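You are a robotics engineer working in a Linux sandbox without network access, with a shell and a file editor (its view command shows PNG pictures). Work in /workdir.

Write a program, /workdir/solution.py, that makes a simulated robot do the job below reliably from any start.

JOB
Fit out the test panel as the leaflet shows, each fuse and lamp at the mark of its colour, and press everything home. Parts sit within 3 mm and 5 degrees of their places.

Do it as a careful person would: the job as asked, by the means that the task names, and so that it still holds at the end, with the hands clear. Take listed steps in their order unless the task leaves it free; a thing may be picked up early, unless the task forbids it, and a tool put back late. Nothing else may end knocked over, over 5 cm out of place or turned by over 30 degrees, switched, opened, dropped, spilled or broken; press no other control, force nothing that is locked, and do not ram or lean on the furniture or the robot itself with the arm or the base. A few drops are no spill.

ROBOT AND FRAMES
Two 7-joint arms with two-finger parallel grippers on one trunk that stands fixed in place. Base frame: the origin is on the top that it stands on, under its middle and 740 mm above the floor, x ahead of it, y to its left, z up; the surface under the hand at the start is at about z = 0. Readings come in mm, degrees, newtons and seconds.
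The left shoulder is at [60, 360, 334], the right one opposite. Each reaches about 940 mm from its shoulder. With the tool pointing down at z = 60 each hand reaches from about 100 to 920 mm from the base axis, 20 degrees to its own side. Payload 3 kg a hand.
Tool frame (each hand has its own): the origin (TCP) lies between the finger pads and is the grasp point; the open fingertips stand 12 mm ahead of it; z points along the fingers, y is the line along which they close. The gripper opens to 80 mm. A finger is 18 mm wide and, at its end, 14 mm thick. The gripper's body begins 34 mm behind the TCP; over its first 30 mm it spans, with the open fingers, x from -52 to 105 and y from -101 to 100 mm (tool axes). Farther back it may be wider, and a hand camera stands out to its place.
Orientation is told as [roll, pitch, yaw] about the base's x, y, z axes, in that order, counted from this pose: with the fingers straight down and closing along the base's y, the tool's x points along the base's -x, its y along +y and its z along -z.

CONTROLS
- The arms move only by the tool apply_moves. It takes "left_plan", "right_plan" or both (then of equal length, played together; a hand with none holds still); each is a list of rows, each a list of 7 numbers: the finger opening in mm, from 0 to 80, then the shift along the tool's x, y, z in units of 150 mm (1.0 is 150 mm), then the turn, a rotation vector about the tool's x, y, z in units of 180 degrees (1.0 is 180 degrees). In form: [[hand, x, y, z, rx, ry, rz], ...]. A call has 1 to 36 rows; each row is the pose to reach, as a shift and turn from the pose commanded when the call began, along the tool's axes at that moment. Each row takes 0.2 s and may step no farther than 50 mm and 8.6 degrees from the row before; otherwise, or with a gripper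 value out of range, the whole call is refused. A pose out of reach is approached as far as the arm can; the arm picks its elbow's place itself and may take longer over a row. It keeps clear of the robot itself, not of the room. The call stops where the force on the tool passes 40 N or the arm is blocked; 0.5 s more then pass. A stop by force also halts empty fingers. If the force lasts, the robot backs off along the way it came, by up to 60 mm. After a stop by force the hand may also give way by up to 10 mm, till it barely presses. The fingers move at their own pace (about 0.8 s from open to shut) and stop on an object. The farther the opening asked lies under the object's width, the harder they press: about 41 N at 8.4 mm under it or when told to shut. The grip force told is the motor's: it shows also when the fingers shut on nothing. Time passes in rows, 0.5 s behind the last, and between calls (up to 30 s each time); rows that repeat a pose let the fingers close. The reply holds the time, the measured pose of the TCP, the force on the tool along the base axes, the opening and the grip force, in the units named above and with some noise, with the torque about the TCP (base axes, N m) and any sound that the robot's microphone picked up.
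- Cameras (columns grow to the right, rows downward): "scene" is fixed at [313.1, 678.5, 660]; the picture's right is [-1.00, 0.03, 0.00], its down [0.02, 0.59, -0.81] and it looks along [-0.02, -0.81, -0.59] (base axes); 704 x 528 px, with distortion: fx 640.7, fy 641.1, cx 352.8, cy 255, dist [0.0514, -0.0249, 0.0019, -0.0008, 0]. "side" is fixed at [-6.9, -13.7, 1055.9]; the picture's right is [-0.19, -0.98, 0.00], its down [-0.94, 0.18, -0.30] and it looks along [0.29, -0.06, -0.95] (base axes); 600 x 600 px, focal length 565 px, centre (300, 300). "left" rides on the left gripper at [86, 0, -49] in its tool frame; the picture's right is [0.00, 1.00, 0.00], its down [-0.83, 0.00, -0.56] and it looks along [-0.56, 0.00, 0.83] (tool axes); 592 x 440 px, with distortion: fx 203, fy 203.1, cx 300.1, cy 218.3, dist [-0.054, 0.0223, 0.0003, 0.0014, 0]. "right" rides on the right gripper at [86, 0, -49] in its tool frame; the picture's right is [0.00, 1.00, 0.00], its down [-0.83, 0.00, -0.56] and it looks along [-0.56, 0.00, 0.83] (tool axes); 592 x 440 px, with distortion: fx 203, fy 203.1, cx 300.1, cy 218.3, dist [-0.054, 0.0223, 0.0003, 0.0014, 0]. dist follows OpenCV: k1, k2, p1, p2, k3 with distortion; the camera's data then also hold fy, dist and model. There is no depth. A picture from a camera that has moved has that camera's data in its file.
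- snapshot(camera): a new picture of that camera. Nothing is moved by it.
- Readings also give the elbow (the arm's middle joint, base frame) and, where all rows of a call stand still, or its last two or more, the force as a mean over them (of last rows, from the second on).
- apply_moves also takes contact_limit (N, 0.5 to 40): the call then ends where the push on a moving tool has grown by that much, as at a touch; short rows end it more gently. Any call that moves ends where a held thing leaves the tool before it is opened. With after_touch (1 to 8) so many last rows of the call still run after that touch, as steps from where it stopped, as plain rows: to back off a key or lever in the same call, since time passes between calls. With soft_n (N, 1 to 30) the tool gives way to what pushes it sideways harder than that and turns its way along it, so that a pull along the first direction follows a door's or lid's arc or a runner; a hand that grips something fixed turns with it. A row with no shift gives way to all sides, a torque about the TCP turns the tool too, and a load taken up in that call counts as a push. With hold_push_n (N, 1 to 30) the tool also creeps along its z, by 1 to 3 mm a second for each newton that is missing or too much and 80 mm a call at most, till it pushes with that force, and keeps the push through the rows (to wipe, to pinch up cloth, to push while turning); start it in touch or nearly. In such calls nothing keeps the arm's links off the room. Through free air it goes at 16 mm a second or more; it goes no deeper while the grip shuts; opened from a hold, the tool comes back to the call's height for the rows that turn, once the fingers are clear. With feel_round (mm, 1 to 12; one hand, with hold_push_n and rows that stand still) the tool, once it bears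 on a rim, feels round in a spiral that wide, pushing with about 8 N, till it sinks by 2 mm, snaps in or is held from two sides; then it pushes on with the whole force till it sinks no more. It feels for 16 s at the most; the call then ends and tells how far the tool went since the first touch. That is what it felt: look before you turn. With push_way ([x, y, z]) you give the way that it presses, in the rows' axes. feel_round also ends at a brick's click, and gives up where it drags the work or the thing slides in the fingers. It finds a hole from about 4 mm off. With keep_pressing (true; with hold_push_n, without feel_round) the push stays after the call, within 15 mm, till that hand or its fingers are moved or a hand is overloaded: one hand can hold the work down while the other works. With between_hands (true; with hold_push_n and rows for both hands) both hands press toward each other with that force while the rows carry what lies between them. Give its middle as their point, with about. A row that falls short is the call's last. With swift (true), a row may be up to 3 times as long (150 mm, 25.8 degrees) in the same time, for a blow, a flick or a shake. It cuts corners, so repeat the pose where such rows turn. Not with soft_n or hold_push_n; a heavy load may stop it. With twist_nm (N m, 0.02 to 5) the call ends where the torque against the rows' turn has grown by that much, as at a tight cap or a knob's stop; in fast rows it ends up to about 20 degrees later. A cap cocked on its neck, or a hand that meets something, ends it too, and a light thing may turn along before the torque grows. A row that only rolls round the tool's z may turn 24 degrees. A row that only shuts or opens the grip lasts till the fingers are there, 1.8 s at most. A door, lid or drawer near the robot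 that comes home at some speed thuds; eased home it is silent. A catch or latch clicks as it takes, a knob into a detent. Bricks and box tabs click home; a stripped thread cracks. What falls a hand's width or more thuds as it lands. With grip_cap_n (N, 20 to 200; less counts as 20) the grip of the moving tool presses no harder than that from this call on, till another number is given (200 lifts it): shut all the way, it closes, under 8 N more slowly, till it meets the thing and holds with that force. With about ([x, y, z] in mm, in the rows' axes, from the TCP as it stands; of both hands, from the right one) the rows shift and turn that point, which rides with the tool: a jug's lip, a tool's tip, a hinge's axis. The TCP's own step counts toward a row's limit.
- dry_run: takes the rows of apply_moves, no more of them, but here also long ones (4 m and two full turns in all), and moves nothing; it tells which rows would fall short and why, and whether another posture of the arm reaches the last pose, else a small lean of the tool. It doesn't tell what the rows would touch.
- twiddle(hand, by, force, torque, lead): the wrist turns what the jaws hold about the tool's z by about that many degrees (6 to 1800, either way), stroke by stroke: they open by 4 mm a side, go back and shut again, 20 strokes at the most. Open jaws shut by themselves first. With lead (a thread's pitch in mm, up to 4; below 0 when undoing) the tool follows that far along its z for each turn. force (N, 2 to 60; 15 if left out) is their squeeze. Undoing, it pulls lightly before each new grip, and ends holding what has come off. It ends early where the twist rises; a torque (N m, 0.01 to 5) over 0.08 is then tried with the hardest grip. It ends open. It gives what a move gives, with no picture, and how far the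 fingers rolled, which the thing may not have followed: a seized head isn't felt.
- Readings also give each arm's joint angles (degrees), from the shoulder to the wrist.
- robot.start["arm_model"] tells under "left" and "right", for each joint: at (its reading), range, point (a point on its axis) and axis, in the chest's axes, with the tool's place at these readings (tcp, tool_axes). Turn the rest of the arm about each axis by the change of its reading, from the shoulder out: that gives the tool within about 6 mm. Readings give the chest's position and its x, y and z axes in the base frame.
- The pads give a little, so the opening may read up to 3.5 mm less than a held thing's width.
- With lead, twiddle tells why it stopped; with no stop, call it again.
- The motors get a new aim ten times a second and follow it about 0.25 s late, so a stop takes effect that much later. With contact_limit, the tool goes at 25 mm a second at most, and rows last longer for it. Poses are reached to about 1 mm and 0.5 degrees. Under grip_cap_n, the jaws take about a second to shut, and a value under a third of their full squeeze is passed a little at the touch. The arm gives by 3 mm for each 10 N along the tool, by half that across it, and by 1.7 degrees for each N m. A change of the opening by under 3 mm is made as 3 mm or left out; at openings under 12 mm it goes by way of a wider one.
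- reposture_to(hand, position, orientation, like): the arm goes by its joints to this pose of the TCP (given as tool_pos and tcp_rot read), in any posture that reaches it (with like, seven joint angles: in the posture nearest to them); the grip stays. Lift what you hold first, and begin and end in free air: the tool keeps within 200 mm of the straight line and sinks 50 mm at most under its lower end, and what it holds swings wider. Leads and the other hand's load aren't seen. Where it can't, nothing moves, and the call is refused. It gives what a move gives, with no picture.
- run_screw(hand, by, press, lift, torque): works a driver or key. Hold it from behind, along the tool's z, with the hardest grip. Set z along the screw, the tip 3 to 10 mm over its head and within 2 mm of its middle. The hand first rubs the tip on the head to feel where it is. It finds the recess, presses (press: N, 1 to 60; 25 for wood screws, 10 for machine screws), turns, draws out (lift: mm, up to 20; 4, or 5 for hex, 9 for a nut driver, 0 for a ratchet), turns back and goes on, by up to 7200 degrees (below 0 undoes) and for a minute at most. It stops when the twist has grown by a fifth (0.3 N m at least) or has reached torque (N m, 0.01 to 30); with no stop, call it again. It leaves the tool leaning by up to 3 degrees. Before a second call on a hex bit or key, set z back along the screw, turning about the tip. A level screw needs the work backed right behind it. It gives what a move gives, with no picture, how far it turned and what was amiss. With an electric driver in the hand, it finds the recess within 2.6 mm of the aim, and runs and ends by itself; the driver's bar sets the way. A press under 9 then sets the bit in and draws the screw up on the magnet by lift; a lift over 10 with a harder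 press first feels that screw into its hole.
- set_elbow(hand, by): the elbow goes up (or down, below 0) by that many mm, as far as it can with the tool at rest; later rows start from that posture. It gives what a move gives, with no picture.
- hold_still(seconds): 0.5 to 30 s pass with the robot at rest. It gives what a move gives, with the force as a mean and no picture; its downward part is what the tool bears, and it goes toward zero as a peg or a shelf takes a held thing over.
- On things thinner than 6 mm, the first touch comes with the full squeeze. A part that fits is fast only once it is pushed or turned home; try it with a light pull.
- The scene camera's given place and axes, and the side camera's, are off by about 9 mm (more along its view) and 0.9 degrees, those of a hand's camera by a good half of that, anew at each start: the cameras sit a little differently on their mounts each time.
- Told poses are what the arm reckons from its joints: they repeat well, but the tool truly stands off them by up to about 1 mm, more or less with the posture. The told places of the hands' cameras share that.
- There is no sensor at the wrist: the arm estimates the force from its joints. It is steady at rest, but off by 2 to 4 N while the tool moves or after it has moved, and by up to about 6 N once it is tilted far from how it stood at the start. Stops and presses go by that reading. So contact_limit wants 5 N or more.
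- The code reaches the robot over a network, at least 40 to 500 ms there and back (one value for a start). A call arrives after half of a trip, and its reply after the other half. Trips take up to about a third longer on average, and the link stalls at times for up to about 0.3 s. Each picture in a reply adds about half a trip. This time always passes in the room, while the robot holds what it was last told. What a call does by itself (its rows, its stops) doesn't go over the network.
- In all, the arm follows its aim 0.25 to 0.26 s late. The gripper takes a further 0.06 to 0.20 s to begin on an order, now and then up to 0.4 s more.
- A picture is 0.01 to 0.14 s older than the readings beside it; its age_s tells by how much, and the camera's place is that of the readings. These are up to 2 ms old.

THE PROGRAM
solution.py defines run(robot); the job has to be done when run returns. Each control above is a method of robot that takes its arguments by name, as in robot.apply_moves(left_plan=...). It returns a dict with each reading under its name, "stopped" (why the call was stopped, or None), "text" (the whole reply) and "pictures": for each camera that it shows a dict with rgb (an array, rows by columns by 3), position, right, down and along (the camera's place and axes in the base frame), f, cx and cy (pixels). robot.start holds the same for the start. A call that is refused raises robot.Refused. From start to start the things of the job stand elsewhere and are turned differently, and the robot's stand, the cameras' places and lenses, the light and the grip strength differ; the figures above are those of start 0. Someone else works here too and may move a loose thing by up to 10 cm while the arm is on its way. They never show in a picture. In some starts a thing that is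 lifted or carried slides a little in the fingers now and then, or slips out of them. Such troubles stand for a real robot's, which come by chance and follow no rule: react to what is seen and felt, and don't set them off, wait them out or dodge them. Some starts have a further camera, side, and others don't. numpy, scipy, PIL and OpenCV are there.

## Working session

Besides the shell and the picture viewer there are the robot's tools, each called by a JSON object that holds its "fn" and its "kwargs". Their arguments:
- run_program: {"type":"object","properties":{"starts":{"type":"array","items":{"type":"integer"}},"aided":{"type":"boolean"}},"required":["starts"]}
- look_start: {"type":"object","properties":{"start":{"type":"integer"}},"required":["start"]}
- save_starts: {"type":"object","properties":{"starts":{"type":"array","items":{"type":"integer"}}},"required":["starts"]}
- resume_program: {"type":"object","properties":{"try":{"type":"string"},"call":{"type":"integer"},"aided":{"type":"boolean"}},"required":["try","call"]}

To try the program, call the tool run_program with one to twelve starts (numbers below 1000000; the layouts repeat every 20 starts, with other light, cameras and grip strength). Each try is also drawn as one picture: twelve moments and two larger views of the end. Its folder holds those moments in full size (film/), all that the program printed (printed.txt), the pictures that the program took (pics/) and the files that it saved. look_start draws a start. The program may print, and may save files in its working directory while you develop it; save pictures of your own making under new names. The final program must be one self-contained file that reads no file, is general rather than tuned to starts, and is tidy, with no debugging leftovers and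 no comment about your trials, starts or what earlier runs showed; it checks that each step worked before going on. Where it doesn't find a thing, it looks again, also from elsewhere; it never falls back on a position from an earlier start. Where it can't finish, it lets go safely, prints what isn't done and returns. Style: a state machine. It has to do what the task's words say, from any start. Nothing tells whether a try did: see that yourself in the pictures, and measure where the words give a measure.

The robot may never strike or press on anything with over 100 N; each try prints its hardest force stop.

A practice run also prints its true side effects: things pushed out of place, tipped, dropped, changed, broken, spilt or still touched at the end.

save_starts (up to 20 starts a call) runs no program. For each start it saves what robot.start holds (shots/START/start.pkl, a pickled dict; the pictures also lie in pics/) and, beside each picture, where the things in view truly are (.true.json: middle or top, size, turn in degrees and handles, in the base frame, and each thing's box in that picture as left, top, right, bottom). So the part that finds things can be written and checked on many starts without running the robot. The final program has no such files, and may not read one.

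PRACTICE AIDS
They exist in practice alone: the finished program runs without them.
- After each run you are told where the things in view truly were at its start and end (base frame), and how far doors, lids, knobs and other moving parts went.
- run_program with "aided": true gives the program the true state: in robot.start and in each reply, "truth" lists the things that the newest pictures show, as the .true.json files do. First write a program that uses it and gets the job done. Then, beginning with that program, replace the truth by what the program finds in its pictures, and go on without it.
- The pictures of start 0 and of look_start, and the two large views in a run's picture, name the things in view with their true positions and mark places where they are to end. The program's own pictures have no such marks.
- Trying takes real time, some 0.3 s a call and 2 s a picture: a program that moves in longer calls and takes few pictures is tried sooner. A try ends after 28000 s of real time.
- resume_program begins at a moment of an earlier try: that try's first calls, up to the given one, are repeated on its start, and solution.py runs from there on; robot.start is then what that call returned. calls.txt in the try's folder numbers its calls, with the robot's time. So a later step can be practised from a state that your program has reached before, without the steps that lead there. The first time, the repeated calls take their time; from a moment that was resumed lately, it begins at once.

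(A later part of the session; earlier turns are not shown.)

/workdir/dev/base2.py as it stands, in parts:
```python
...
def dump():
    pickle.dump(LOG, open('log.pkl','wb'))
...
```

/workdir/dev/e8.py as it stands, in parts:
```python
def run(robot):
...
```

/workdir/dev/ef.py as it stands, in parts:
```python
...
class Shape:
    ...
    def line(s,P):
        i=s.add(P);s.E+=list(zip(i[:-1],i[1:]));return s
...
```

```bash
mkdir -p /workdir/src; cd /workdir; cat > src/a_geom.py <<'E'
"""Fits out the test panel: fuses, covers, lamps, capacitors, knob and relays, in the leaflet's order.

Lengths are in mm, angles in degrees, forces in N. Poses are 4 x 4 matrices in the base frame.
"""
from dataclasses import dataclass
from functools import cached_property
from itertools import permutations, product

import cv2
import numpy as np
from scipy.optimize import least_squares
from scipy.spatial import ConvexHull
from scipy.spatial.transform import Rotation

inv, norm = np.linalg.inv, np.linalg.norm


# ---------------------------------------------------------------- poses

def frame(at=(0, 0, 0), yaw=0, pitch=0, roll=0):
    pose = np.eye(4)
    pose[:3, :3] = Rotation.from_euler('xyz', [roll, pitch, yaw], degrees=True).as_matrix()
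    pose[:3, 3] = at
    return pose


def tool_frame(at, yaw=0, pitch=0, roll=0):
    """A pose of the tool; with all angles zero the fingers point straight down."""
    return frame(at, yaw, pitch, roll) @ np.diag([-1.0, 1.0, -1.0, 1.0])


def shifted(pose, x=0, y=0, z=0):
    moved = pose.copy()
    moved[:3, 3] += (x, y, z)
    return moved


def nudged(pose, change, about):
    """The pose shifted by change[:3] and turned by the rotation vector change[3:] about a point."""
    turn = Rotation.from_rotvec(change[3:], degrees=True).as_matrix()
    moved = np.eye(4)
    moved[:3, :3] = turn @ pose[:3, :3]
    moved[:3, 3] = turn @ (pose[:3, 3] - about) + about + change[:3]
    return moved


def placed(pose, points):
    return np.asarray(points, float) @ pose[:3, :3].T + pose[:3, 3]


def turn_between(a, b):
    return Rotation.from_matrix(a[:3, :3].T @ b[:3, :3]).as_rotvec(degrees=True)


def wrapped(angle, period=360):
    return (angle + period / 2) % period - period / 2


def heading(direction):
    return np.degrees(np.arctan2(direction[1], direction[0]))


# ---------------------------------------------------------------- shapes

class Solid:
    """A convex piece spanned by rings of points; `rims` are rings that show as edges inside its outline."""

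    def __init__(self, rings, colour=None, rims=(), traced=True):
        self.rings, self.colour, self.rims, self.traced = np.array(rings, float), colour, rims, traced
        self.points = self.rings.reshape(-1, 3)
        self.middle = self.points.mean(0)
        self.radius = norm(self.points - self.middle, axis=1).max()
        flat = len(rings) == 1
        self.planes = None if flat else np.unique(ConvexHull(self.points).equations.round(4), axis=0)

    def moved(self, pose):
        return Solid(placed(pose, self.rings), self.colour, self.rims, self.traced)


def lathe(x, y, profile, **looks):
    """An upright round solid from (height, radius) pairs; a single pair gives a flat disc."""
    a = np.linspace(0, 2 * np.pi, 28, endpoint=False)
    return Solid([np.c_[x + r * np.cos(a), y + r * np.sin(a), z + 0 * a] for z, r in profile], **looks)


def block(x, y, profile, corner=0.0, **looks):
    """An upright box from (height, length, width) triples, its corners cut off by `corner`."""
    sx, sy = np.repeat([1, -1, -1, 1], 2), np.repeat([1, 1, -1, -1], 2)
    cut = corner * np.array([0, 1, 1, 0, 0, 1, 1, 0])
    return Solid([np.c_[x + sx * (a / 2 - cut), y + sy * (b / 2 - corner + cut), z + 0 * cut]
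                  for z, a, b in profile], **looks)


def drum(x, y, low, high, radius, **looks):
    return lathe(x, y, [(low, radius), (high, radius)], **looks)


def box(x, y, low, high, length, width, **looks):
    return block(x, y, [(low, length, width), (high, length, width)], **looks)


@dataclass(eq=False)
class Body:
    solids: list
    pose: np.ndarray


def hidden(points, eye, body, margin):
    """Which of the points are covered by the body, grown by the margin, as seen from the eye."""
    back = inv(body.pose)
    eye = placed(back, eye)
    sight = placed(back, points) - eye
    length = norm(sight, axis=1)
    sight /= length[:, None]
    covered = np.zeros(len(points), bool)
    for solid in body.solids:
        if solid.planes is None:
            continue
        centre = solid.middle - eye
        near = np.flatnonzero(centre @ centre - (sight @ centre) ** 2 < (solid.radius + 3) ** 2)
        if len(near):
            slope = sight[near] @ solid.planes[:, :3].T + 1e-12
            cross = (margin - solid.planes[:, :3] @ eye - solid.planes[:, 3]) / slope
            enter = np.where(slope < 0, cross, -np.inf).max(1)
            leave = np.where(slope > 0, cross, np.inf).min(1)
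            covered[near] |= (enter < leave) & (enter < length[near]) & (leave > 0)
    return covered
E
cat > src/c_view.py <<'E'


# ---------------------------------------------------------------- pictures

def camera_frame(picture):
    pose = np.eye(4)
    axes = np.column_stack([picture['right'], picture['down'], picture['along']])
    pose[:3, :3] = Rotation.from_matrix(axes).as_matrix()
    pose[:3, 3] = picture['position']
    return pose


def sample(image, pixels):
    """Bilinear values of an image at a 2-D array of pixel positions."""
    return cv2.remap(image, pixels.astype(np.float32), None, cv2.INTER_LINEAR, borderMode=cv2.BORDER_REPLICATE)


@dataclass
class Camera:
    """What is known of a hand camera: its told seat on the tool, the error of that, and its colour cast."""
    seat: np.ndarray
    error: np.ndarray
    white: np.ndarray


class View:
    """A picture of a hand camera."""

    def __init__(self, picture, camera, opening):
        self.camera = camera
        self.rgb = cv2.GaussianBlur(picture['rgb'].astype(np.float32), (0, 0), 0.6)
        self.size = np.array(self.rgb.shape[1::-1])
        self.focal = np.array([picture['f'], picture.get('fy', picture['f'])])
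        self.centre = np.array([picture['cx'], picture['cy']])
        self.dist = np.array(picture.get('dist', np.zeros(5)), float)
        self.told = camera_frame(picture)
        self.tool = self.told @ inv(camera.seat)
        self.hand = Body(hand_solids(opening), self.tool)
        self.maps = {}

    @property
    def pose(self):
        return self.told @ self.camera.error

    def lens(self, points):
        """Pixels of points given in the camera's own frame."""
        x, y = np.moveaxis(points[..., :2] / np.maximum(points[..., 2:], 1), -1, 0).clip(-2.5, 2.5)
        k1, k2, p1, p2, k3 = self.dist
        r = x * x + y * y
        bend = 1 + r * (k1 + r * (k2 + r * k3))
        return np.stack([x * bend + 2 * p1 * x * y + p2 * (r + 2 * x * x),
                         y * bend + p1 * (r + 2 * y * y) + 2 * p2 * x * y], -1) * self.focal + self.centre

    def project(self, points):
        return self.lens(placed(inv(self.pose), points))

    def ground(self, pixels, height):
        """Where the lines of sight through the pixels meet a level plane."""
        flat = (np.reshape(pixels, (-1, 1, 2)) - self.centre) / self.focal
        flat = cv2.undistortPoints(flat, np.eye(3), self.dist).reshape(-1, 2)
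        rays = np.c_[flat, np.ones(len(flat))] @ self.pose[:3, :3].T
        eye = self.pose[:3, 3]
        return eye + rays * ((height - eye[2]) / np.minimum(rays[:, 2:], -0.05))

    def shows(self, points, others=()):
        """Which of the points lie in the picture, covered neither by the hand nor by the other bodies."""
        pixels = self.project(points)
        seen = ((pixels > 6) & (pixels < self.size - 6)).all(1)
        for body, margin in [(self.hand, 1.5)] + [(other, 0.7) for other in others]:
            seen &= ~hidden(points, self.pose[:3, 3], body, margin)
        return seen

    def likeness(self, colour):
        """A map, from 0 to 1, of how well each pixel matches a named colour."""
        if colour not in self.maps:
            self.maps[colour] = colour_map(self.rgb, self.camera.white, colour)
        return self.maps[colour]


@dataclass
class Outline:
    """Points on a body's visible edges, in its own frame, with their outward normals in the picture."""
    points: np.ndarray
    normals: np.ndarray
    solid: np.ndarray

    def only(self, keep):
        return Outline(self.points[keep], self.normals[keep], self.solid[keep])


def outline(view, body, others=(), gap=2.5):
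    to_camera = inv(view.pose) @ body.pose
    starts, ends, owner = [], [], []
    for index, solid in enumerate(body.solids):
        if not solid.traced:
            continue
        seen = placed(to_camera, solid.points)
        flat = (seen[:, :2] / np.maximum(seen[:, 2:], 1)).astype(np.float32)
        count = solid.rings.shape[1]
        loops = [cv2.convexHull(flat, returnPoints=False).ravel()]
        for rim in solid.rims:
            first = rim % len(solid.rings) * count
            ring = np.arange(first, first + count)
            loops.append(ring if cv2.contourArea(flat[ring], True) > 0 else ring[::-1])
        for a, b in sorted({pair for loop in loops for pair in zip(loop, np.roll(loop, -1))}):
            starts.append(solid.points[a])
            ends.append(solid.points[b])
            owner.append(index)
    starts, steps = np.array(starts), np.array(ends) - starts
    lengths = norm(view.lens(placed(to_camera, starts + steps)) - view.lens(placed(to_camera, starts)), axis=1)
    lengths = lengths.clip(1e-6, 600)
    marks = np.arange(gap / 2, lengths.sum(), gap)
    edge = np.searchsorted(np.cumsum(lengths), marks).clip(0, len(lengths) - 1)
    points = starts[edge] + steps[edge] * (1 - (np.cumsum(lengths)[edge] - marks) / lengths[edge])[:, None]
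    along = view.lens(placed(to_camera, points + 0.01 * steps[edge])) - view.lens(placed(to_camera, points))
    normals = along[:, ::-1] * (1, -1) / (norm(along, axis=1, keepdims=True) + 1e-12)
    world = placed(body.pose, points)
    keep = view.shows(world, others) & ~hidden(world, view.pose[:3, 3], body, -0.25)
    return Outline(points, normals, np.array(owner)[edge]).only(keep)


def find_edges(view, pixels, normals, reach):
    """The offset along each normal to the nearest clear edge, and a weight from 0 to 1 for its contrast."""
    offsets = np.arange(-reach - 1.25, reach + 1.26, 0.25)
    profile = sample(view.rgb, pixels[:, None] + normals[:, None] * offsets[:, None])
    profile = 12 * np.sqrt(profile + 20)
    slope = cv2.GaussianBlur(norm(profile[:, 6:] - profile[:, :-6], axis=2), (9, 1), 1.5)
    offsets = offsets[3:-3]
    left, peak, right = slope[:, :-2], slope[:, 1:-1], slope[:, 2:]
    merit = peak * ((peak >= left) & (peak >= right)) * np.exp(-0.5 * (offsets[1:-1] / reach) ** 2)
    rows, best = np.arange(len(pixels)), merit.argmax(1)
    left, peak, right = left[rows, best], peak[rows, best], right[rows, best]
    fine = 0.125 * np.clip((left - right) / (left - 2 * peak + right - 1e-9), -1, 1)
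    return offsets[best + 1] + fine, np.clip((peak - 2) / 10, 0, 1) * (merit[rows, best] > 0)


def fit_edges(traces, to_camera, spread, reaches):
    """Parameters, near zero within `spread`, that lay outlines on the edges in their pictures.

    `traces` pairs views with outlines; to_camera(parameters, view) carries an outline into a camera's frame.
    Also returns the share of the outline that ends up on an edge.
    """
    traces = [(view, line) for view, line in traces if len(line.points)]
    spread = np.array(spread, float)
    values = np.zeros(len(spread))
    total = sum(len(line.points) for _, line in traces)
    if total < 12:
        return values, 0.0
    noise = 0.3 * np.sqrt(total / (25 * len(traces)) + 1)

    def pixels(scaled):
        return [view.lens(placed(to_camera(scaled * spread, view), line.points)) for view, line in traces]

    normals = np.vstack([line.normals for _, line in traces])
    for reach in reaches:
        now = pixels(values)
        found = [find_edges(view, at, line.normals, reach) for (view, line), at in zip(traces, now)]
        offset, weight = np.hstack(found)
        goal = (np.vstack(now) * normals).sum(1) + offset

        def misses(scaled):
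            return (np.vstack(pixels(scaled)) * normals).sum(1) - goal

        def residuals(scaled):
            miss, soft = misses(scaled), reach / 4
            return np.r_[np.sign(miss) * soft * np.sqrt(np.log1p((miss / soft) ** 2)) * weight / noise, scaled]

        values = least_squares(residuals, values, max_nfev=6, x_scale='jac').x
    return values * spread, float(np.mean(np.minimum(2 * weight, 1) * (np.abs(misses(values)) < 0.7)))


def fit_pose(views, body, spread, others=(), reaches=(3, 2, 1.5), about=None, within=np.inf):
    """The body's pose refined against the pictures, and the share of its outline that they bear out.

    `spread` tells how far it may be off: shifts along and turns about the base axes, at the point `about`.
    Only edges `within` that distance of the point count.
    """
    about = placed(body.pose, body.solids[0].middle) if about is None else about
    traces = [(view, outline(view, body, others)) for view in views]
    traces = [(view, line.only(norm(placed(body.pose, line.points) - about, axis=1) < within)) for view, line in traces]
    backs = {view: inv(view.pose) for view in views}
    change, support = fit_edges(traces, lambda x, view: backs[view] @ nudged(body.pose, x, about), spread, reaches)
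    return nudged(body.pose, change, about), support
E
cat > src/b_models.py <<'E'


def hand_solids(opening):
    """The fingers and the gripper's body in the tool frame."""
    solids = [box(0, 0, -64, -34, 42, 202), box(-36, 0, -100, -37, 32, 44), box(80, 0, -75, -34, 50, 50)]
    for side in (-1, 1):
        def section(z, inner, outer, width):
            return [(x * width / 2, side * (opening / 2 + y), z) for x in (-1, 1) for y in (inner, outer)]
        solids += [Solid([section(12, 0, 13.5, 18), section(-8, 0, 16, 18)]),
                   Solid([section(-6, 5, 16, 20), section(-34, 22, 36, 22)])]
    return solids


COLUMNS = (122, 64, 6)


def panel_solids():
    """The bare panel; its origin is the middle of its top."""
    solids = [block(0, 0, [(0, 190, 308)])]
    for y in COLUMNS:
        solids += [block(20, y, [(0, 24, 24)]),
                   block(-40, y, [(0, 66, 27), (9, 66, 27)], corner=0.5, colour='white'),
                   drum(58, y, 0, 13.5, 13), lathe(58, y, [(13.5, 7.7)])]
        solids += [box(-40 + x, y, 9, 24, 15, 19, traced=False) for x in (-22, 22)]
    for y, outer, inner in ((-58, 21.7, 18.2), (-122, 17, 13.5)):
        solids += [drum(58, y, 0, 15.3, outer, rims=[1]), lathe(58, y, [(15.3, inner)]),
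                   box(-62, y, 0, 12, 38, 32, corner=1, colour='white')]
        solids += [lathe(-62 + x, y + side, [(12, 2.4)]) for x, side in ((10, 0), (-8, 8), (-8, -8))]
    return solids + [lathe(-2, -90, [(6, 11.7)]), drum(-2, -90, 6, 20, 4.5)]
E
cat > dev/t.py <<'E'
import pickle,glob,sys,time
exec(''.join(open(f).read() for f in sorted(glob.glob('/workdir/src/*.py'))))
np.set_printoptions(precision=2,suppress=True,linewidth=170)
def load(run):
    L=pickle.load(open(f'/workdir/runs/{run}/log.pkl','rb'))
    st=L[0][1] if L[0][0]=='start' else pickle.load(open('/workdir/shots/%d/start.pkl'%(int(run.split('start')[1])),'rb'))
    cams={s:Camera(inv(tool_frame(st[s+'_tool_pos'],*st[s+'_tcp_rot'][::-1]))@camera_frame(st['pictures'][s]),np.eye(4),np.ones(3)) for s in('left','right')}
    V=[]
    for t,r in L:
        if t=='start': continue
        s,p=list(r['pictures'].items())[0]
        if s in cams:
            v=View(p,cams[s],r['read'][s+'_opening']);v.tag=t;v.side=s;v.raw=p['rgb'];v.read=r['read'];V.append(v)
    return cams,V
def draw(v,bodies,others=(),size=400,pad=10,centre=None,r=None,gap=1.5):
    u=[v.project(placed(b.pose,outline(v,b,others,gap).points)) for b in bodies];u=np.vstack(u)
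    c=(u.min(0)+u.max(0))/2 if centre is None else np.array(centre);r=r or np.ptp(u,axis=0).max()/2+pad;sc=size/(2*r)
    A=np.array([[-sc,0,size/2+sc*c[0]],[0,-sc,size/2+sc*c[1]]])
    im=cv2.warpAffine(v.raw[...,::-1].copy(),A,(size,size),flags=cv2.INTER_CUBIC)
    for q in u@A[:,:2].T+A[:,2]: cv2.rectangle(im,(int(q[0]),int(q[1])),(int(q[0])+1,int(q[1])+1),(0,255,0),-1)
    return im
def sheet(ims,n=4,f='/workdir/pics/a.png'):
    ims=list(ims);ims+=[ims[0]*0]*(-len(ims)%n)
    cv2.imwrite(f,np.vstack([np.hstack(ims[i:i+n]) for i in range(0,len(ims),n)]))
def six(T): return np.r_[T[:3,3],Rotation.from_matrix(T[:3,:3]).as_rotvec(degrees=True)]
def calib(cam,views,panel):
    for reaches in((9,6,4),(3,2,1.5,1.5)):
        tr=[(v,outline(v,panel,gap=4)) for v in views]
        def to(x,v): return inv(v.told@cam.error@nudged(np.eye(4),x[:6],0*x[:3]))@nudged(panel.pose,x[6:],panel.pose[:3,3])
        x,sup=fit_edges(tr,to,[5,5,5,1,1,1,8,8,1,.2,.2,2],reaches)
        cam.error=cam.error@nudged(np.eye(4),x[:6],0*x[:3]);panel.pose=nudged(panel.pose,x[6:],panel.pose[:3,3])
    return sup
E
cat > dev/t1.py <<'E'
exec(open('/workdir/dev/t.py').read())
for s in (0,3,7,8,9,10,11,18):
    cams,V=load(f'010_start{s}')
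    for side in cams:
        t=time.time();P=Body(panel_solids(),frame((280,-120,36)));vs=[v for v in V if v.side==side and v.tag=='cal']
        sup=calib(cams[side],vs,P)
        print(s,side[0],six(cams[side].error),six(P.pose),round(sup,2),round(time.time()-t,1))
        if s==0 and side=='left': ims=[draw(v,[P],size=800) for v in vs[:2]]
sheet(ims,2)
E
python dev/t1.py
```

```text
0 l [0. 0. 0. 0. 0. 0.] [ 280. -120.   36.    0.    0.    0.] 0.0 0.0Traceback (most recent call last):
  File "/workdir/dev/t1.py", line 8, in <module>
    if s==0 and side=='left': ims=[draw(v,[P],size=800) for v in vs[:2]]
                                   ~~~~^^^^^^^^^^^^^^^^
  File "<string>", line 17, in draw
    return umr_minimum(a, axis, None, out, keepdims, initial, where)
ValueError: zero-size array to reduction operation minimum which has no identity
```

View /workdir/pics/a.png

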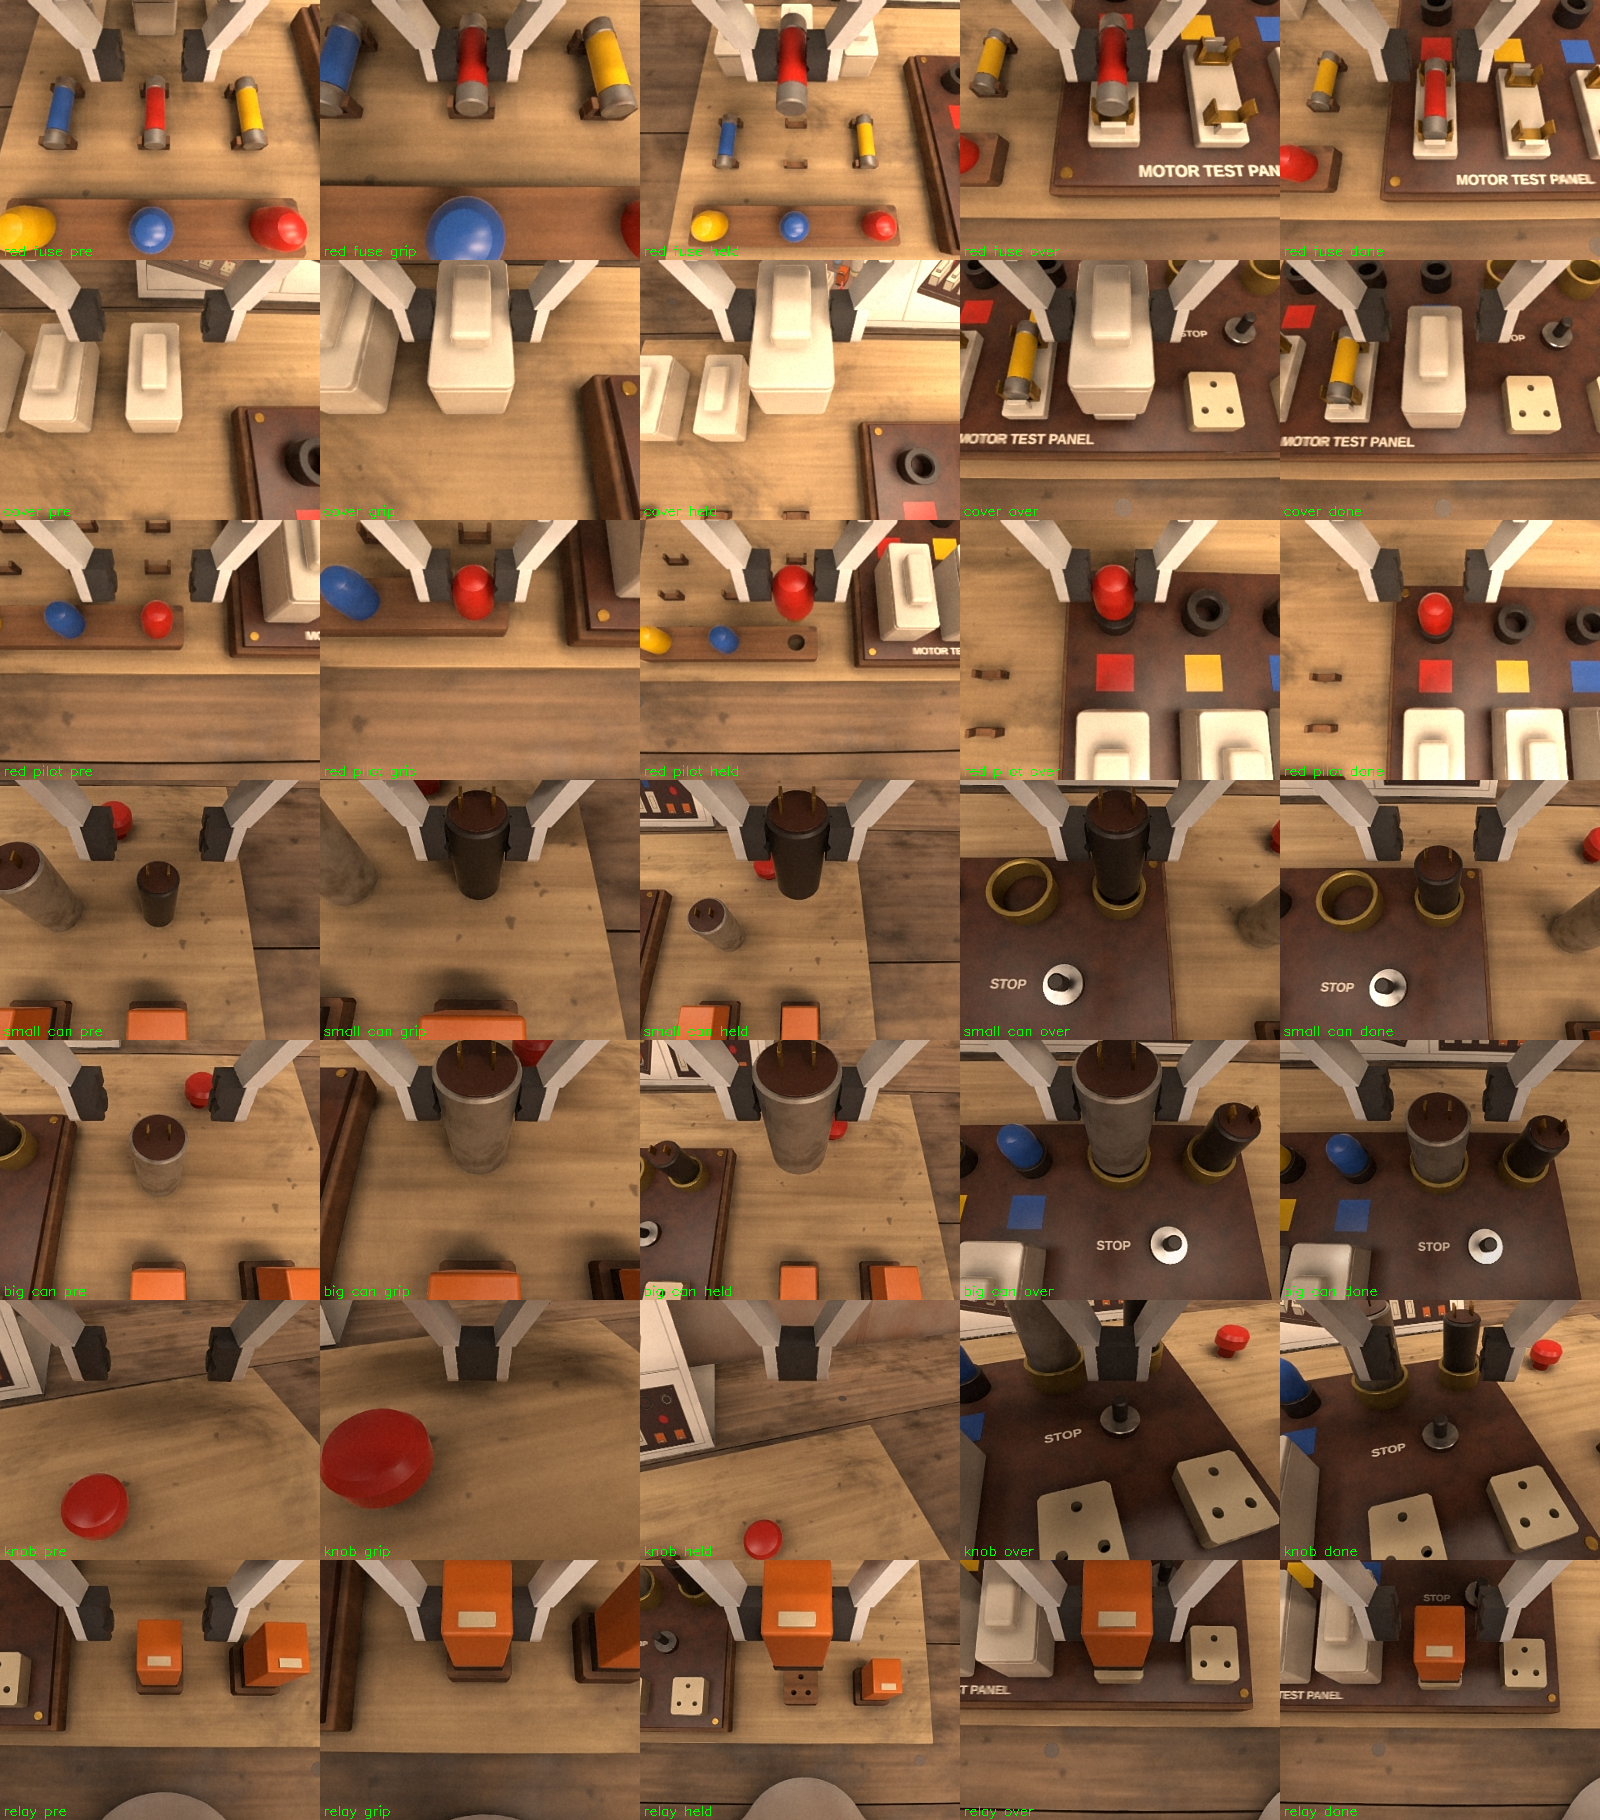

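```bash
cd /workdir; sed -i 's/(enter < length\[near\]) \& (leave > 0)/(enter < length[near]) \& (enter > 0)/' src/a_geom.py; python dev/t1.py
```

```text
0 l [-3.26 -0.4  -1.02  0.08 -0.37 -0.29] [ 279.03 -119.8    34.65   -0.06    0.12    0.19] 0.7 0.6
0 r [-1.68 -0.15  3.23 -0.24 -0.09 -0.13] [ 279.28 -120.62   34.8    -0.      0.33   -0.21] 0.74 0.6
3 l [-2.74  1.61  6.29  0.03  0.26  0.02] [ 279.61 -119.58   35.01    0.05    0.42   -0.03] 0.68 0.6
3 r [-3.72 -3.12  6.58 -0.32 -0.45  0.54] [ 279.42 -119.73   34.59   -0.02    0.14   -0.2 ] 0.68 0.6
7 l [ 1.24  6.13  1.98 -0.07  0.12 -0.93] [ 279.73 -120.65   34.48    0.07    0.48   -0.08] 0.65 0.6
7 r [-7.54 -5.    3.2   0.41  0.33 -0.18] [ 280.81 -119.98   34.07   -0.02    0.08    0.77] 0.64 0.6
8 l [ 1.25  2.29  4.95  0.57 -0.31  0.34] [ 280.35 -120.32   34.22    0.      0.05   -0.25] 0.73 0.6
8 r [-4.85 -1.5  -2.17  0.27  0.18  0.23] [ 279.62 -120.45   35.11   -0.17    0.09   -0.42] 0.7 0.6
9 l [ 4.76  5.21  7.66  0.54 -0.23  0.26] [ 280.24 -119.88   34.7     0.19    0.49   -0.08] 0.66 0.6
9 r [ 1.36  4.85 -6.64  0.48 -0.09 -0.21] [ 279.44 -119.03   34.65    0.      0.15    0.12] 0.71 0.6
10 l [ 6.3  -0.6   0.79  0.08  0.33 -0.26] [ 280.07 -119.85   34.8     0.05    0.17   -0.01] 0.7 0.6
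10 r [ 2.2   0.39  2.47 -0.39  0.04  0.77] [ 279.71 -119.73   35.21    0.09    0.21   -0.43] 0.72 0.6
11 l [ 6.81  1.32  6.6  -0.84 -0.72  0.15] [ 281.07 -118.38   33.92    0.46    0.07   -0.02] 0.31 0.6
11 r [ 1.69 -1.19 -4.27  0.14  0.32  0.02] [ 280.56 -119.31   34.87    0.03   -0.05   -0.09] 0.73 0.6
18 l [ 5.08 -2.83 -1.93  0.29 -0.04 -0.41] [ 280.39 -119.2    34.73   -0.05    0.1     0.23] 0.6 0.6
18 r [ 2.02 -3.04  5.73  0.26 -0.32 -0.1 ] [ 279.86 -119.46   34.99    0.03    0.33    0.01] 0.67 0.6
```

View /workdir/pics/a.png

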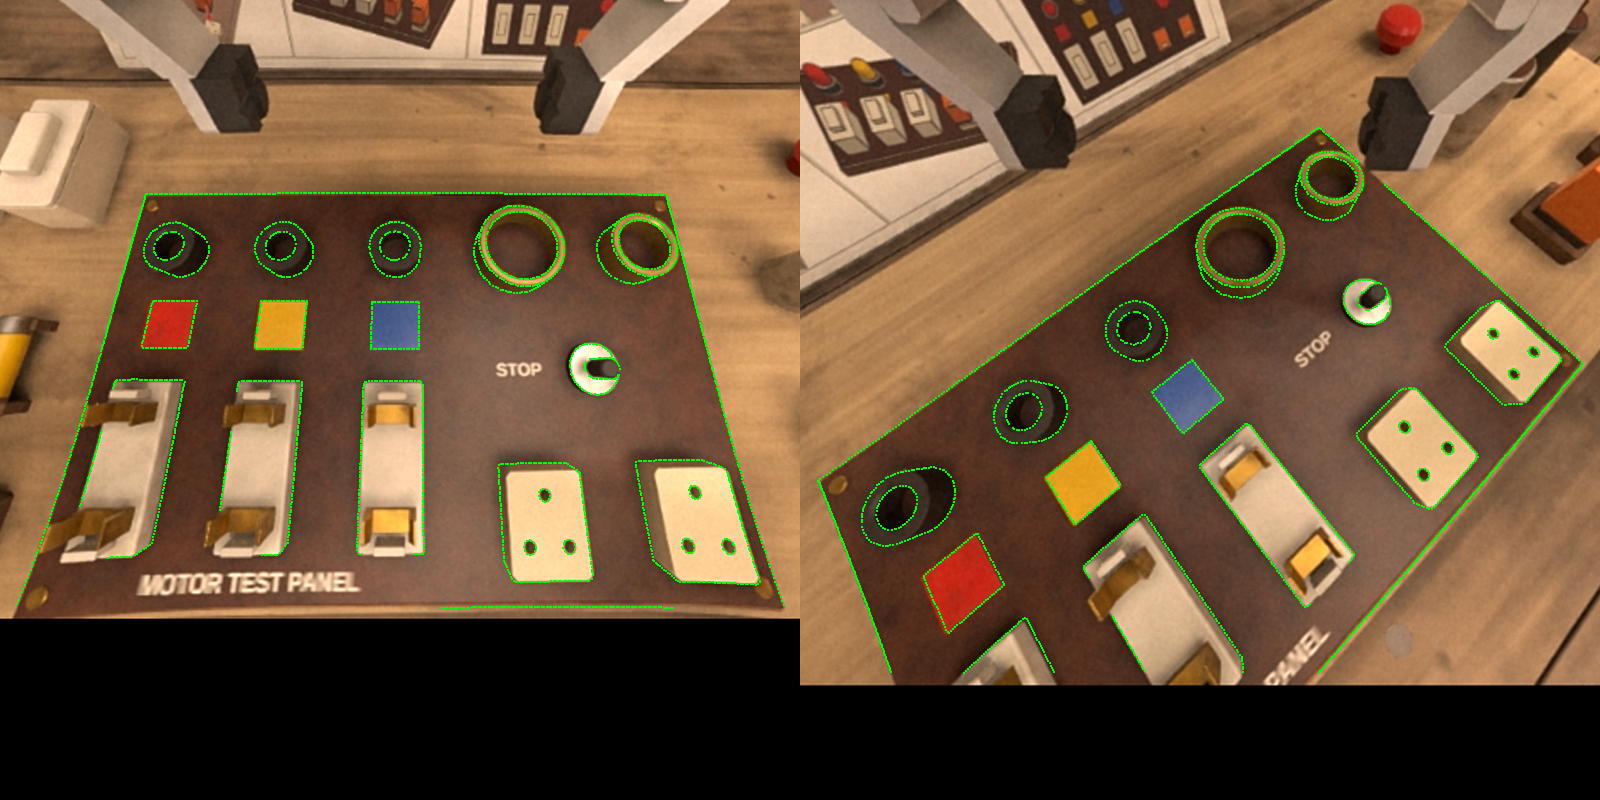

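```bash
cd /workdir; cat > dev/t2.py <<'E'
exec(open('/workdir/dev/t.py').read())
F={'plate':('r',0,0,0,190,308)}
for i,y in enumerate(COLUMNS):
    F[f'mark{i}']=('r',20,y,0,24,24);F[f'base{i}']=('r',-40,y,9,66,27);F[f'hole{i}']=('c',58,y,13.5,15.4,15.4);F[f'hold{i}']=('c',58,y,13.5,26,26)
for i,(y,o,n) in enumerate(((-58,21.7,18.2),(-122,17,13.5))):
    F[f'ro{i}']=('c',58,y,15.3,2*o,2*o);F[f'ri{i}']=('c',58,y,15.3,2*n,2*n);F[f'sock{i}']=('r',-62,y,12,37,31)
    for j,(x,s) in enumerate(((10,0),(-8,8),(-8,-8))): F[f'pin{i}{j}']=('c',-62+x,y+s,12,4.8,4.8)
F['wash']=('c',-2,-90,6,23.4,23.4)
for i,(x,y) in enumerate(product((86,-88),(147,-147))): F[f'scr{i}']=('c',x,y,1,7,7)
def mk(f):
    k,x,y,z,a,b=f
    return block(x,y,[(z,a,b)],corner=1.0 if 26<b<35 else 0) if k=='r' else lathe(x,y,[(z,(a+b)/4)])
occ=[box(-40+x,y,9,24,15,19,traced=False) for x in(-22,22) for y in COLUMNS]+[drum(-2,-90,6,20,5,traced=False)]
D=[]
for s in (0,3,7,8,9,10,11,18):
    cams,V=load(f'010_start{s}')
    for side in cams:
        if (s,side)==(11,'left'): continue
        P=Body(panel_solids(),frame((280,-120,36)));vs=[v for v in V if v.side==side and v.tag=='cal'];calib(cams[side],vs,P);D.append((cams[side],vs,P))
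for it in range(5):
    S=[]
    for cam,vs,P in D:
        P.solids=[mk(f) for f in F.values()]+occ;S.append(np.r_[calib(cam,vs,P),six(P.pose)])
    print('panel',np.mean(S,0),np.std(S,0))
    for n,f in F.items():
        tr=[];M={}
        for cam,vs,P in D:
            for v in vs: tr.append((v,outline(v,Body([mk(f)]+occ,P.pose),gap=1.5)));M[v]=inv(v.pose)@P.pose
        c=np.array(f[1:4],float)
        def to(x,v):
            A=np.diag([1+x[3]/f[4],1+x[4]/f[5],1,1]);A[:3,3]=c+x[:3]-A[:3,:3]@c;return M[v]@A
        x,sup=fit_edges(tr,to,[2]*5,(2,1.5));F[n]=(f[0],*(np.array(f[1:])+x))
        if it==4: print(n,np.array(F[n][1:]),round(sup,2))
E
time python dev/t2.py
```

```text
panel [   0.69  280.01 -119.65   34.35    0.02    0.08   -0.02] [0.04 0.5  0.48 0.42 0.09 0.11 0.29]
panel [   0.91  279.98 -119.78   34.39   -0.02   -0.     -0.03] [0.02 0.48 0.44 0.33 0.06 0.07 0.31]
panel [   0.91  279.98 -119.81   34.39   -0.03   -0.     -0.02] [0.02 0.48 0.44 0.34 0.06 0.08 0.31]
panel [   0.91  279.98 -119.81   34.37   -0.03    0.     -0.01] [0.02 0.48 0.44 0.34 0.06 0.08 0.32]
panel [   0.91  279.97 -119.81   34.36   -0.03    0.     -0.01] [0.02 0.48 0.44 0.35 0.06 0.08 0.32]
plate [ -0.05  -0.03  -0.8  189.6  309.19] 0.9
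mark0 [ 19.95 121.87   1.2   24.56  24.56] 0.99
base0 [-39.96 121.9   10.    66.07  27.17] 0.96
hole0 [ 57.89 121.63  14.16  15.01  15.55] 0.97
hold0 [ 57.93 122.09  14.4   27.01  27.03] 0.69
mark1 [19.95 63.83  1.2  24.59 24.6 ] 1.0
base1 [-40.02  63.92   9.78  65.9   26.89] 0.94
hole1 [57.77 63.47 13.75 15.07 16.96] 0.9
hold1 [58.07 64.04 13.88 27.2  26.19] 0.6
mark2 [19.99  5.87  1.25 24.51 24.52] 1.0
base2 [-39.94   5.88   9.7   65.84  26.87] 0.98
hole2 [57.12  5.76 14.73 14.5  18.17] 0.89
hold2 [57.59  5.82 15.62 29.32 23.39] 0.76
ro0 [ 58.11 -58.2   16.04  43.17  43.28] 0.98
ri0 [ 57.77 -57.96  15.71  35.49  36.67] 0.91
sock0 [-61.94 -58.15  12.37  37.99  32.12] 0.93
pin00 [-52.01 -58.14  12.37   4.19   4.27] 0.99
pin01 [-70.01 -50.16  12.33   4.48   4.06] 0.99
pin02 [-70.01 -66.15  12.32   4.57   3.96] 0.99
ro1 [  58.05 -122.2    15.99   35.04   33.45] 0.94
ri1 [  57.95 -122.1    15.46   26.8    26.56] 0.98
sock1 [ -61.88 -122.1    12.4    38.09   32.1 ] 0.94
pin10 [ -51.98 -122.17   12.3     4.18    4.23] 1.0
pin11 [ -69.99 -114.18   12.3     4.58    3.99] 0.99
pin12 [ -69.96 -130.13   12.29    4.58    4.05] 0.98
wash [ -1.94 -90.12   6.23  23.15  24.72] 0.99
scr0 [ 86.92 147.08   1.19   7.56   6.55] 0.93
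scr1 [  87.14 -147.61    0.69    8.3     5.64] 0.88
scr2 [-86.96 146.31   1.99   3.85   9.68] 0.95
scr3 [ -86.83 -146.88    1.74    6.39    7.04] 0.59
real	1m43.117s
user	2m37.821s
sys	0m0.258s
```

```bash
cd /workdir; python - <<'E'
s=open('src/c_view.py').read()
s=s.replace("    profile = 12 * np.sqrt(profile + 20)\n","    profile *= 6 / np.sqrt(profile.mean((1, 2), keepdims=True) + 20)\n")
open('src/c_view.py','w').write(s)
E
sed -i 's/range(5)/range(3)/; s/it==4/it==2/' dev/t2.py; python dev/t2.py | grep -vE "pin1|scr[13]|mark[12]|base1"
```

```text
panel [   0.72  279.97 -119.73   34.62    0.02    0.1    -0.01] [0.03 0.49 0.45 0.35 0.07 0.12 0.3 ]
panel [   0.91  279.95 -119.81   34.67   -0.02    0.03   -0.02] [0.02 0.48 0.44 0.33 0.06 0.07 0.31]
panel [   0.91  279.95 -119.82   34.67   -0.03    0.02   -0.01] [0.02 0.48 0.44 0.34 0.07 0.07 0.31]
plate [  0.03  -0.01  -1.14 189.97 309.75] 0.89
mark0 [ 20.   122.05   0.87  24.37  24.37] 0.99
base0 [-40.03 122.08   9.61  65.95  27.01] 0.97
hole0 [ 57.96 121.78  13.91  15.43  15.53] 0.97
hold0 [ 58.   122.18  14.28  27.15  26.91] 0.72
hole1 [57.8  63.53 13.65 15.68 16.67] 0.89
hold1 [58.1  64.3  13.83 26.81 26.98] 0.61
base2 [-40.     5.9    9.37  65.75  26.72] 0.97
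hole2 [57.2   5.8  14.61 15.19 17.78] 0.88
hold2 [57.67  5.84 15.41 27.98 24.59] 0.75
ro0 [ 58.19 -58.27  15.75  43.07  43.1 ] 0.98
ri0 [ 57.72 -57.97  15.7   35.86  36.75] 0.89
sock0 [-61.98 -58.19  12.07  37.87  31.98] 0.93
pin00 [-52.02 -58.18  12.11   4.4    4.52] 1.0
pin01 [-70.05 -50.19  12.05   4.56   4.43] 0.99
pin02 [-70.03 -66.19  12.05   4.62   4.34] 1.0
ro1 [  58.13 -122.34   15.7    34.62   33.6 ] 0.94
ri1 [  58.01 -122.21   15.21   27.16   26.72] 0.98
sock1 [ -61.92 -122.2    12.1    37.95   31.95] 0.95
wash [ -1.92 -90.19   6.04  23.35  24.05] 0.99
scr0 [ 87.04 147.28   0.89   7.24   6.74] 0.93
scr2 [-87.11 146.61   1.49   4.71   8.47] 0.94
```

```bash
cd /workdir; cat > src/b_models.py <<'E'


def hand_solids(opening):
    """The fingers and the gripper's body in the tool frame."""
    solids = [box(0, 0, -64, -34, 42, 202), box(-36, 0, -100, -37, 32, 44), box(80, 0, -75, -34, 50, 50)]
    for side in (-1, 1):
        def section(z, inner, outer, width):
            return [(x * width / 2, side * (opening / 2 + y), z) for x in (-1, 1) for y in (inner, outer)]
        solids += [Solid([section(12, 0, 13.5, 18), section(-8, 0, 16, 18)]),
                   Solid([section(-6, 5, 16, 20), section(-34, 22, 36, 22)])]
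    return solids


COLUMNS = (122, 64, 6)


def panel_solids():
    """The bare panel; its origin is the middle of its top."""
    solids = [block(0, 0, [(-1.4, 190, 310)])]
    solids += [lathe(x, y, [(0.8, 3.5)]) for x, y in product((-87, 87), (-147, 147))]
    for y in COLUMNS:
        solids += [block(20, y, [(0.6, 24.3, 24.3)]), block(-40, y, [(9.2, 66, 27)], corner=1),
                   lathe(58, y, [(13.9, 7.7)]), drum(58, y, 0, 13.9, 13.3, traced=False),
                   box(-40, y, 0, 9.2, 66, 27, traced=False)]
        solids += [box(-40 + x, y, 9, 24, 18, 19, traced=False) for x in (-23, 23)]
    for y, outer, inner in ((-58, 21.5, 18.1), (-122, 17, 13.5)):
        solids += [lathe(58, y, [(15.4, outer)]), lathe(58, y, [(15.4, inner)]),
                   block(-62, y, [(12, 38, 32)], corner=1),
                   drum(58, y, 0, 15.4, outer, traced=False), box(-62, y, 0, 12, 38, 32, traced=False)]
        solids += [lathe(-62 + x, y + side, [(12, 2.25)]) for x, side in ((10, 0), (-8, 8), (-8, -8))]
    return solids + [lathe(-2, -90, [(5.8, 11.8)]), drum(-2, -90, 0, 20, 4.5, traced=False)]
E
cat > dev/t3.py <<'E'
exec(open('/workdir/dev/t.py').read())
PTS={'board':[(440,-120,12),(440,0,12),(440,-250,12),(340,60,12),(330,-310,12)],'plate':[(320,-30,36),(300,-160,36),(250,-215,36),(320,-85,36)],'porc':[(240,y,45) for y in(2,-56,-114)],'sock':[(218,-178,48),(218,-242,48)],
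 'mR':[(300,2,36)],'mY':[(300,-56,36)],'mB':[(300,-114,36)],'fR':[(280,159,29)],'fY':[(280,94,29)],'fB':[(280,224,29)],'lR':[(205,95,42)],'lY':[(205,225,42)],'cover':[(370,y,47) for y in(95,160,225)],'relay':[(241,-355,66),(241,-435,66)],'knob':[(410,-395,34)],'bigtop':[(316,-355,72)],'bigside':[(325,-338,40)],'smtop':[(319,-435,60)],'smside':[(325,-422,35)],'rack':[(205,128,26),(205,192,26)],'table':[(300,330,0),(300,-560,0),(140,200,0)],'ring':[(338,-158.2,51)]}
OUT={}
for s in (0,3,7,8,9,10,11,18):
    cams,V=load(f'010_start{s}')
    for side in cams:
        P=Body(panel_solids(),frame((280,-120,35)));vs=[v for v in V if v.side==side and v.tag=='cal'];sup=calib(cams[side],vs,P)
        if sup<.6: sup=calib(cams[side],vs,P)
        OUT[s,side]=(cams[side].error,P.pose);row={}
        for n,p in PTS.items():
            c=[]
            for v in V:
                if v.side!=side: continue
                q=np.array(p,float)-[0,0,1];ok=v.shows(q)&(norm(q-v.pose[:3,3],axis=1)<360)
                if n.endswith('side'): ok&=v.pose[1,3]>q[:,1]+30
                if ok.any(): c+=list(sample(v.rgb,v.project(q[ok])[None])[0])
            if c: row[n]=np.median(c,0)
        OUT[s,side]+=(row,)
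        print(s,side[0],round(sup,2),' '.join(f'{n}{tuple(int(x) for x in row[n])}'.replace(' ','') for n in('board','plate','porc','mR','mY','mB')))
pickle.dump(OUT,open('/workdir/dev/cal10.pkl','wb'))
for ref in('porc','board'):
  print(ref)
  for n in PTS:
    a=np.array([r[2][n]/r[2][ref] for r in OUT.values() if n in r[2]]);l=np.log(a+.02);f=np.c_[l[:,0]-l[:,1],l[:,1]-l[:,2],l.mean(1)]
    print('  ',n,len(a),a.mean(0),f.mean(0),f.std(0))
  break
E
python dev/t3.py
```

```text
0 l 0.94 board(187,135,85) plate(105,68,51) porc(253,220,177) mR(209,45,28) mY(231,160,27) mB(80,96,138)
0 r 0.91 board(151,110,71) plate(86,60,48) porc(221,188,157) mR(181,44,30) mY(214,155,49) mB(69,83,123)
3 l 0.92 board(126,87,54) plate(73,46,34) porc(190,156,127) mR(148,28,17) mY(176,118,15) mB(59,69,101)
3 r 0.9 board(155,111,70) plate(87,58,44) porc(226,191,156) mR(195,45,30) mY(223,157,47) mB(71,87,132)
7 l 0.9 board(154,106,66) plate(84,49,36) porc(217,175,141) mR(173,36,22) mY(206,136,23) mB(79,85,118)
7 r 0.89 board(149,111,71) plate(84,58,46) porc(207,176,145) mR(174,41,27) mY(208,151,47) mB(64,82,124)
8 l 0.92 board(149,109,70) plate(82,56,45) porc(218,188,157) mR(179,37,24) mY(202,140,19) mB(84,97,136)
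8 r 0.91 board(155,116,75) plate(93,67,52) porc(225,194,162) mR(190,46,31) mY(232,170,54) mB(72,89,135)
9 l 0.89 board(145,111,77) plate(82,55,46) porc(214,190,166) mR(170,40,28) mY(191,140,32) mB(73,88,133)
9 r 0.92 board(152,117,78) plate(92,68,56) porc(224,198,169) mR(191,51,37) mY(225,172,60) mB(71,90,136)
10 l 0.92 board(144,108,69) plate(84,59,46) porc(211,184,154) mR(165,35,22) mY(191,135,15) mB(74,89,127)
10 r 0.9 board(162,118,77) plate(95,66,53) porc(239,203,170) mR(188,47,33) mY(232,170,58) mB(79,95,140)
11 l 0.9 board(138,104,70) plate(74,52,41) porc(205,179,153) mR(160,35,24) mY(182,130,28) mB(69,81,119)
11 r 0.93 board(155,116,76) plate(95,69,56) porc(222,195,167) mR(188,48,35) mY(224,167,59) mB(77,98,149)
18 l 0.89 board(135,102,67) plate(77,51,39) porc(192,167,140) mR(153,33,21) mY(172,124,24) mB(67,81,116)
18 r 0.9 board(158,121,80) plate(94,68,57) porc(232,205,175) mR(189,48,34) mY(229,172,62) mB(76,95,145)
porc
   board 16 [0.69 0.59 0.46] [ 0.15  0.24 -0.52] [0.01 0.01 0.03]
   plate 16 [0.4  0.32 0.3 ] [ 0.22  0.05 -1.04] [0.04 0.02 0.06]
   porc 16 [1. 1. 1.] [0.   0.   0.02] [0. 0. 0.]
   sock 16 [0.96 0.93 0.83] [ 0.03  0.11 -0.08] [0.01 0.01 0.03]
   mR 16 [0.82 0.22 0.18] [ 1.25  0.2  -1.08] [0.07 0.04 0.08]
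   mY 16 [0.95 0.8  0.25] [ 0.18  1.19 -0.54] [0.02 0.33 0.17]
   mB 16 [0.33 0.47 0.82] [-0.32 -0.55 -0.64] [0.03 0.03 0.04]
   fR 16 [0.95 0.41 0.4 ] [ 0.82  0.03 -0.59] [0.12 0.05 0.13]
   fY 16 [1.07 0.93 0.32] [ 0.14  1.06 -0.36] [0.03 0.24 0.09]
   fB 8 [0.47 0.63 1.07] [-0.29 -0.51 -0.36] [0.02 0.02 0.1 ]
   lR 16 [0.81 0.23 0.2 ] [ 1.2   0.16 -1.05] [0.16 0.06 0.16]
   lY 8 [1.1  0.99 0.46] [ 0.11  0.75 -0.21] [0.06 0.05 0.07]
   cover 16 [1.   1.02 1.01] [-0.01  0.    0.03] [0.03 0.01 0.04]
   relay 16 [0.99 0.54 0.24] [ 0.59  0.77 -0.64] [0.03 0.14 0.09]
   knob 16 [0.79 0.2  0.16] [ 1.3   0.22 -1.15] [0.02 0.03 0.07]
   bigtop 9 [0.43 0.34 0.33] [ 0.23  0.05 -0.96] [0.07 0.04 0.1 ]
   bigside 16 [0.41 0.35 0.28] [ 0.15  0.22 -1.01] [0.01 0.02 0.05]
   smtop 8 [0.47 0.41 0.41] [ 0.14 -0.   -0.8 ] [0.01 0.01 0.06]
   smside 1 [0.55 0.5  0.47] [ 0.1   0.05 -0.64] [0. 0. 0.]
   rack 16 [0.63 0.42 0.33] [ 0.39  0.24 -0.77] [0.15 0.03 0.1 ]
   table 14 [0.46 0.39 0.34] [ 0.15  0.14 -0.89] [0.03 0.05 0.11]
   ring 16 [0.67 0.6  0.37] [ 0.11  0.47 -0.61] [0.01 0.02 0.08]
```

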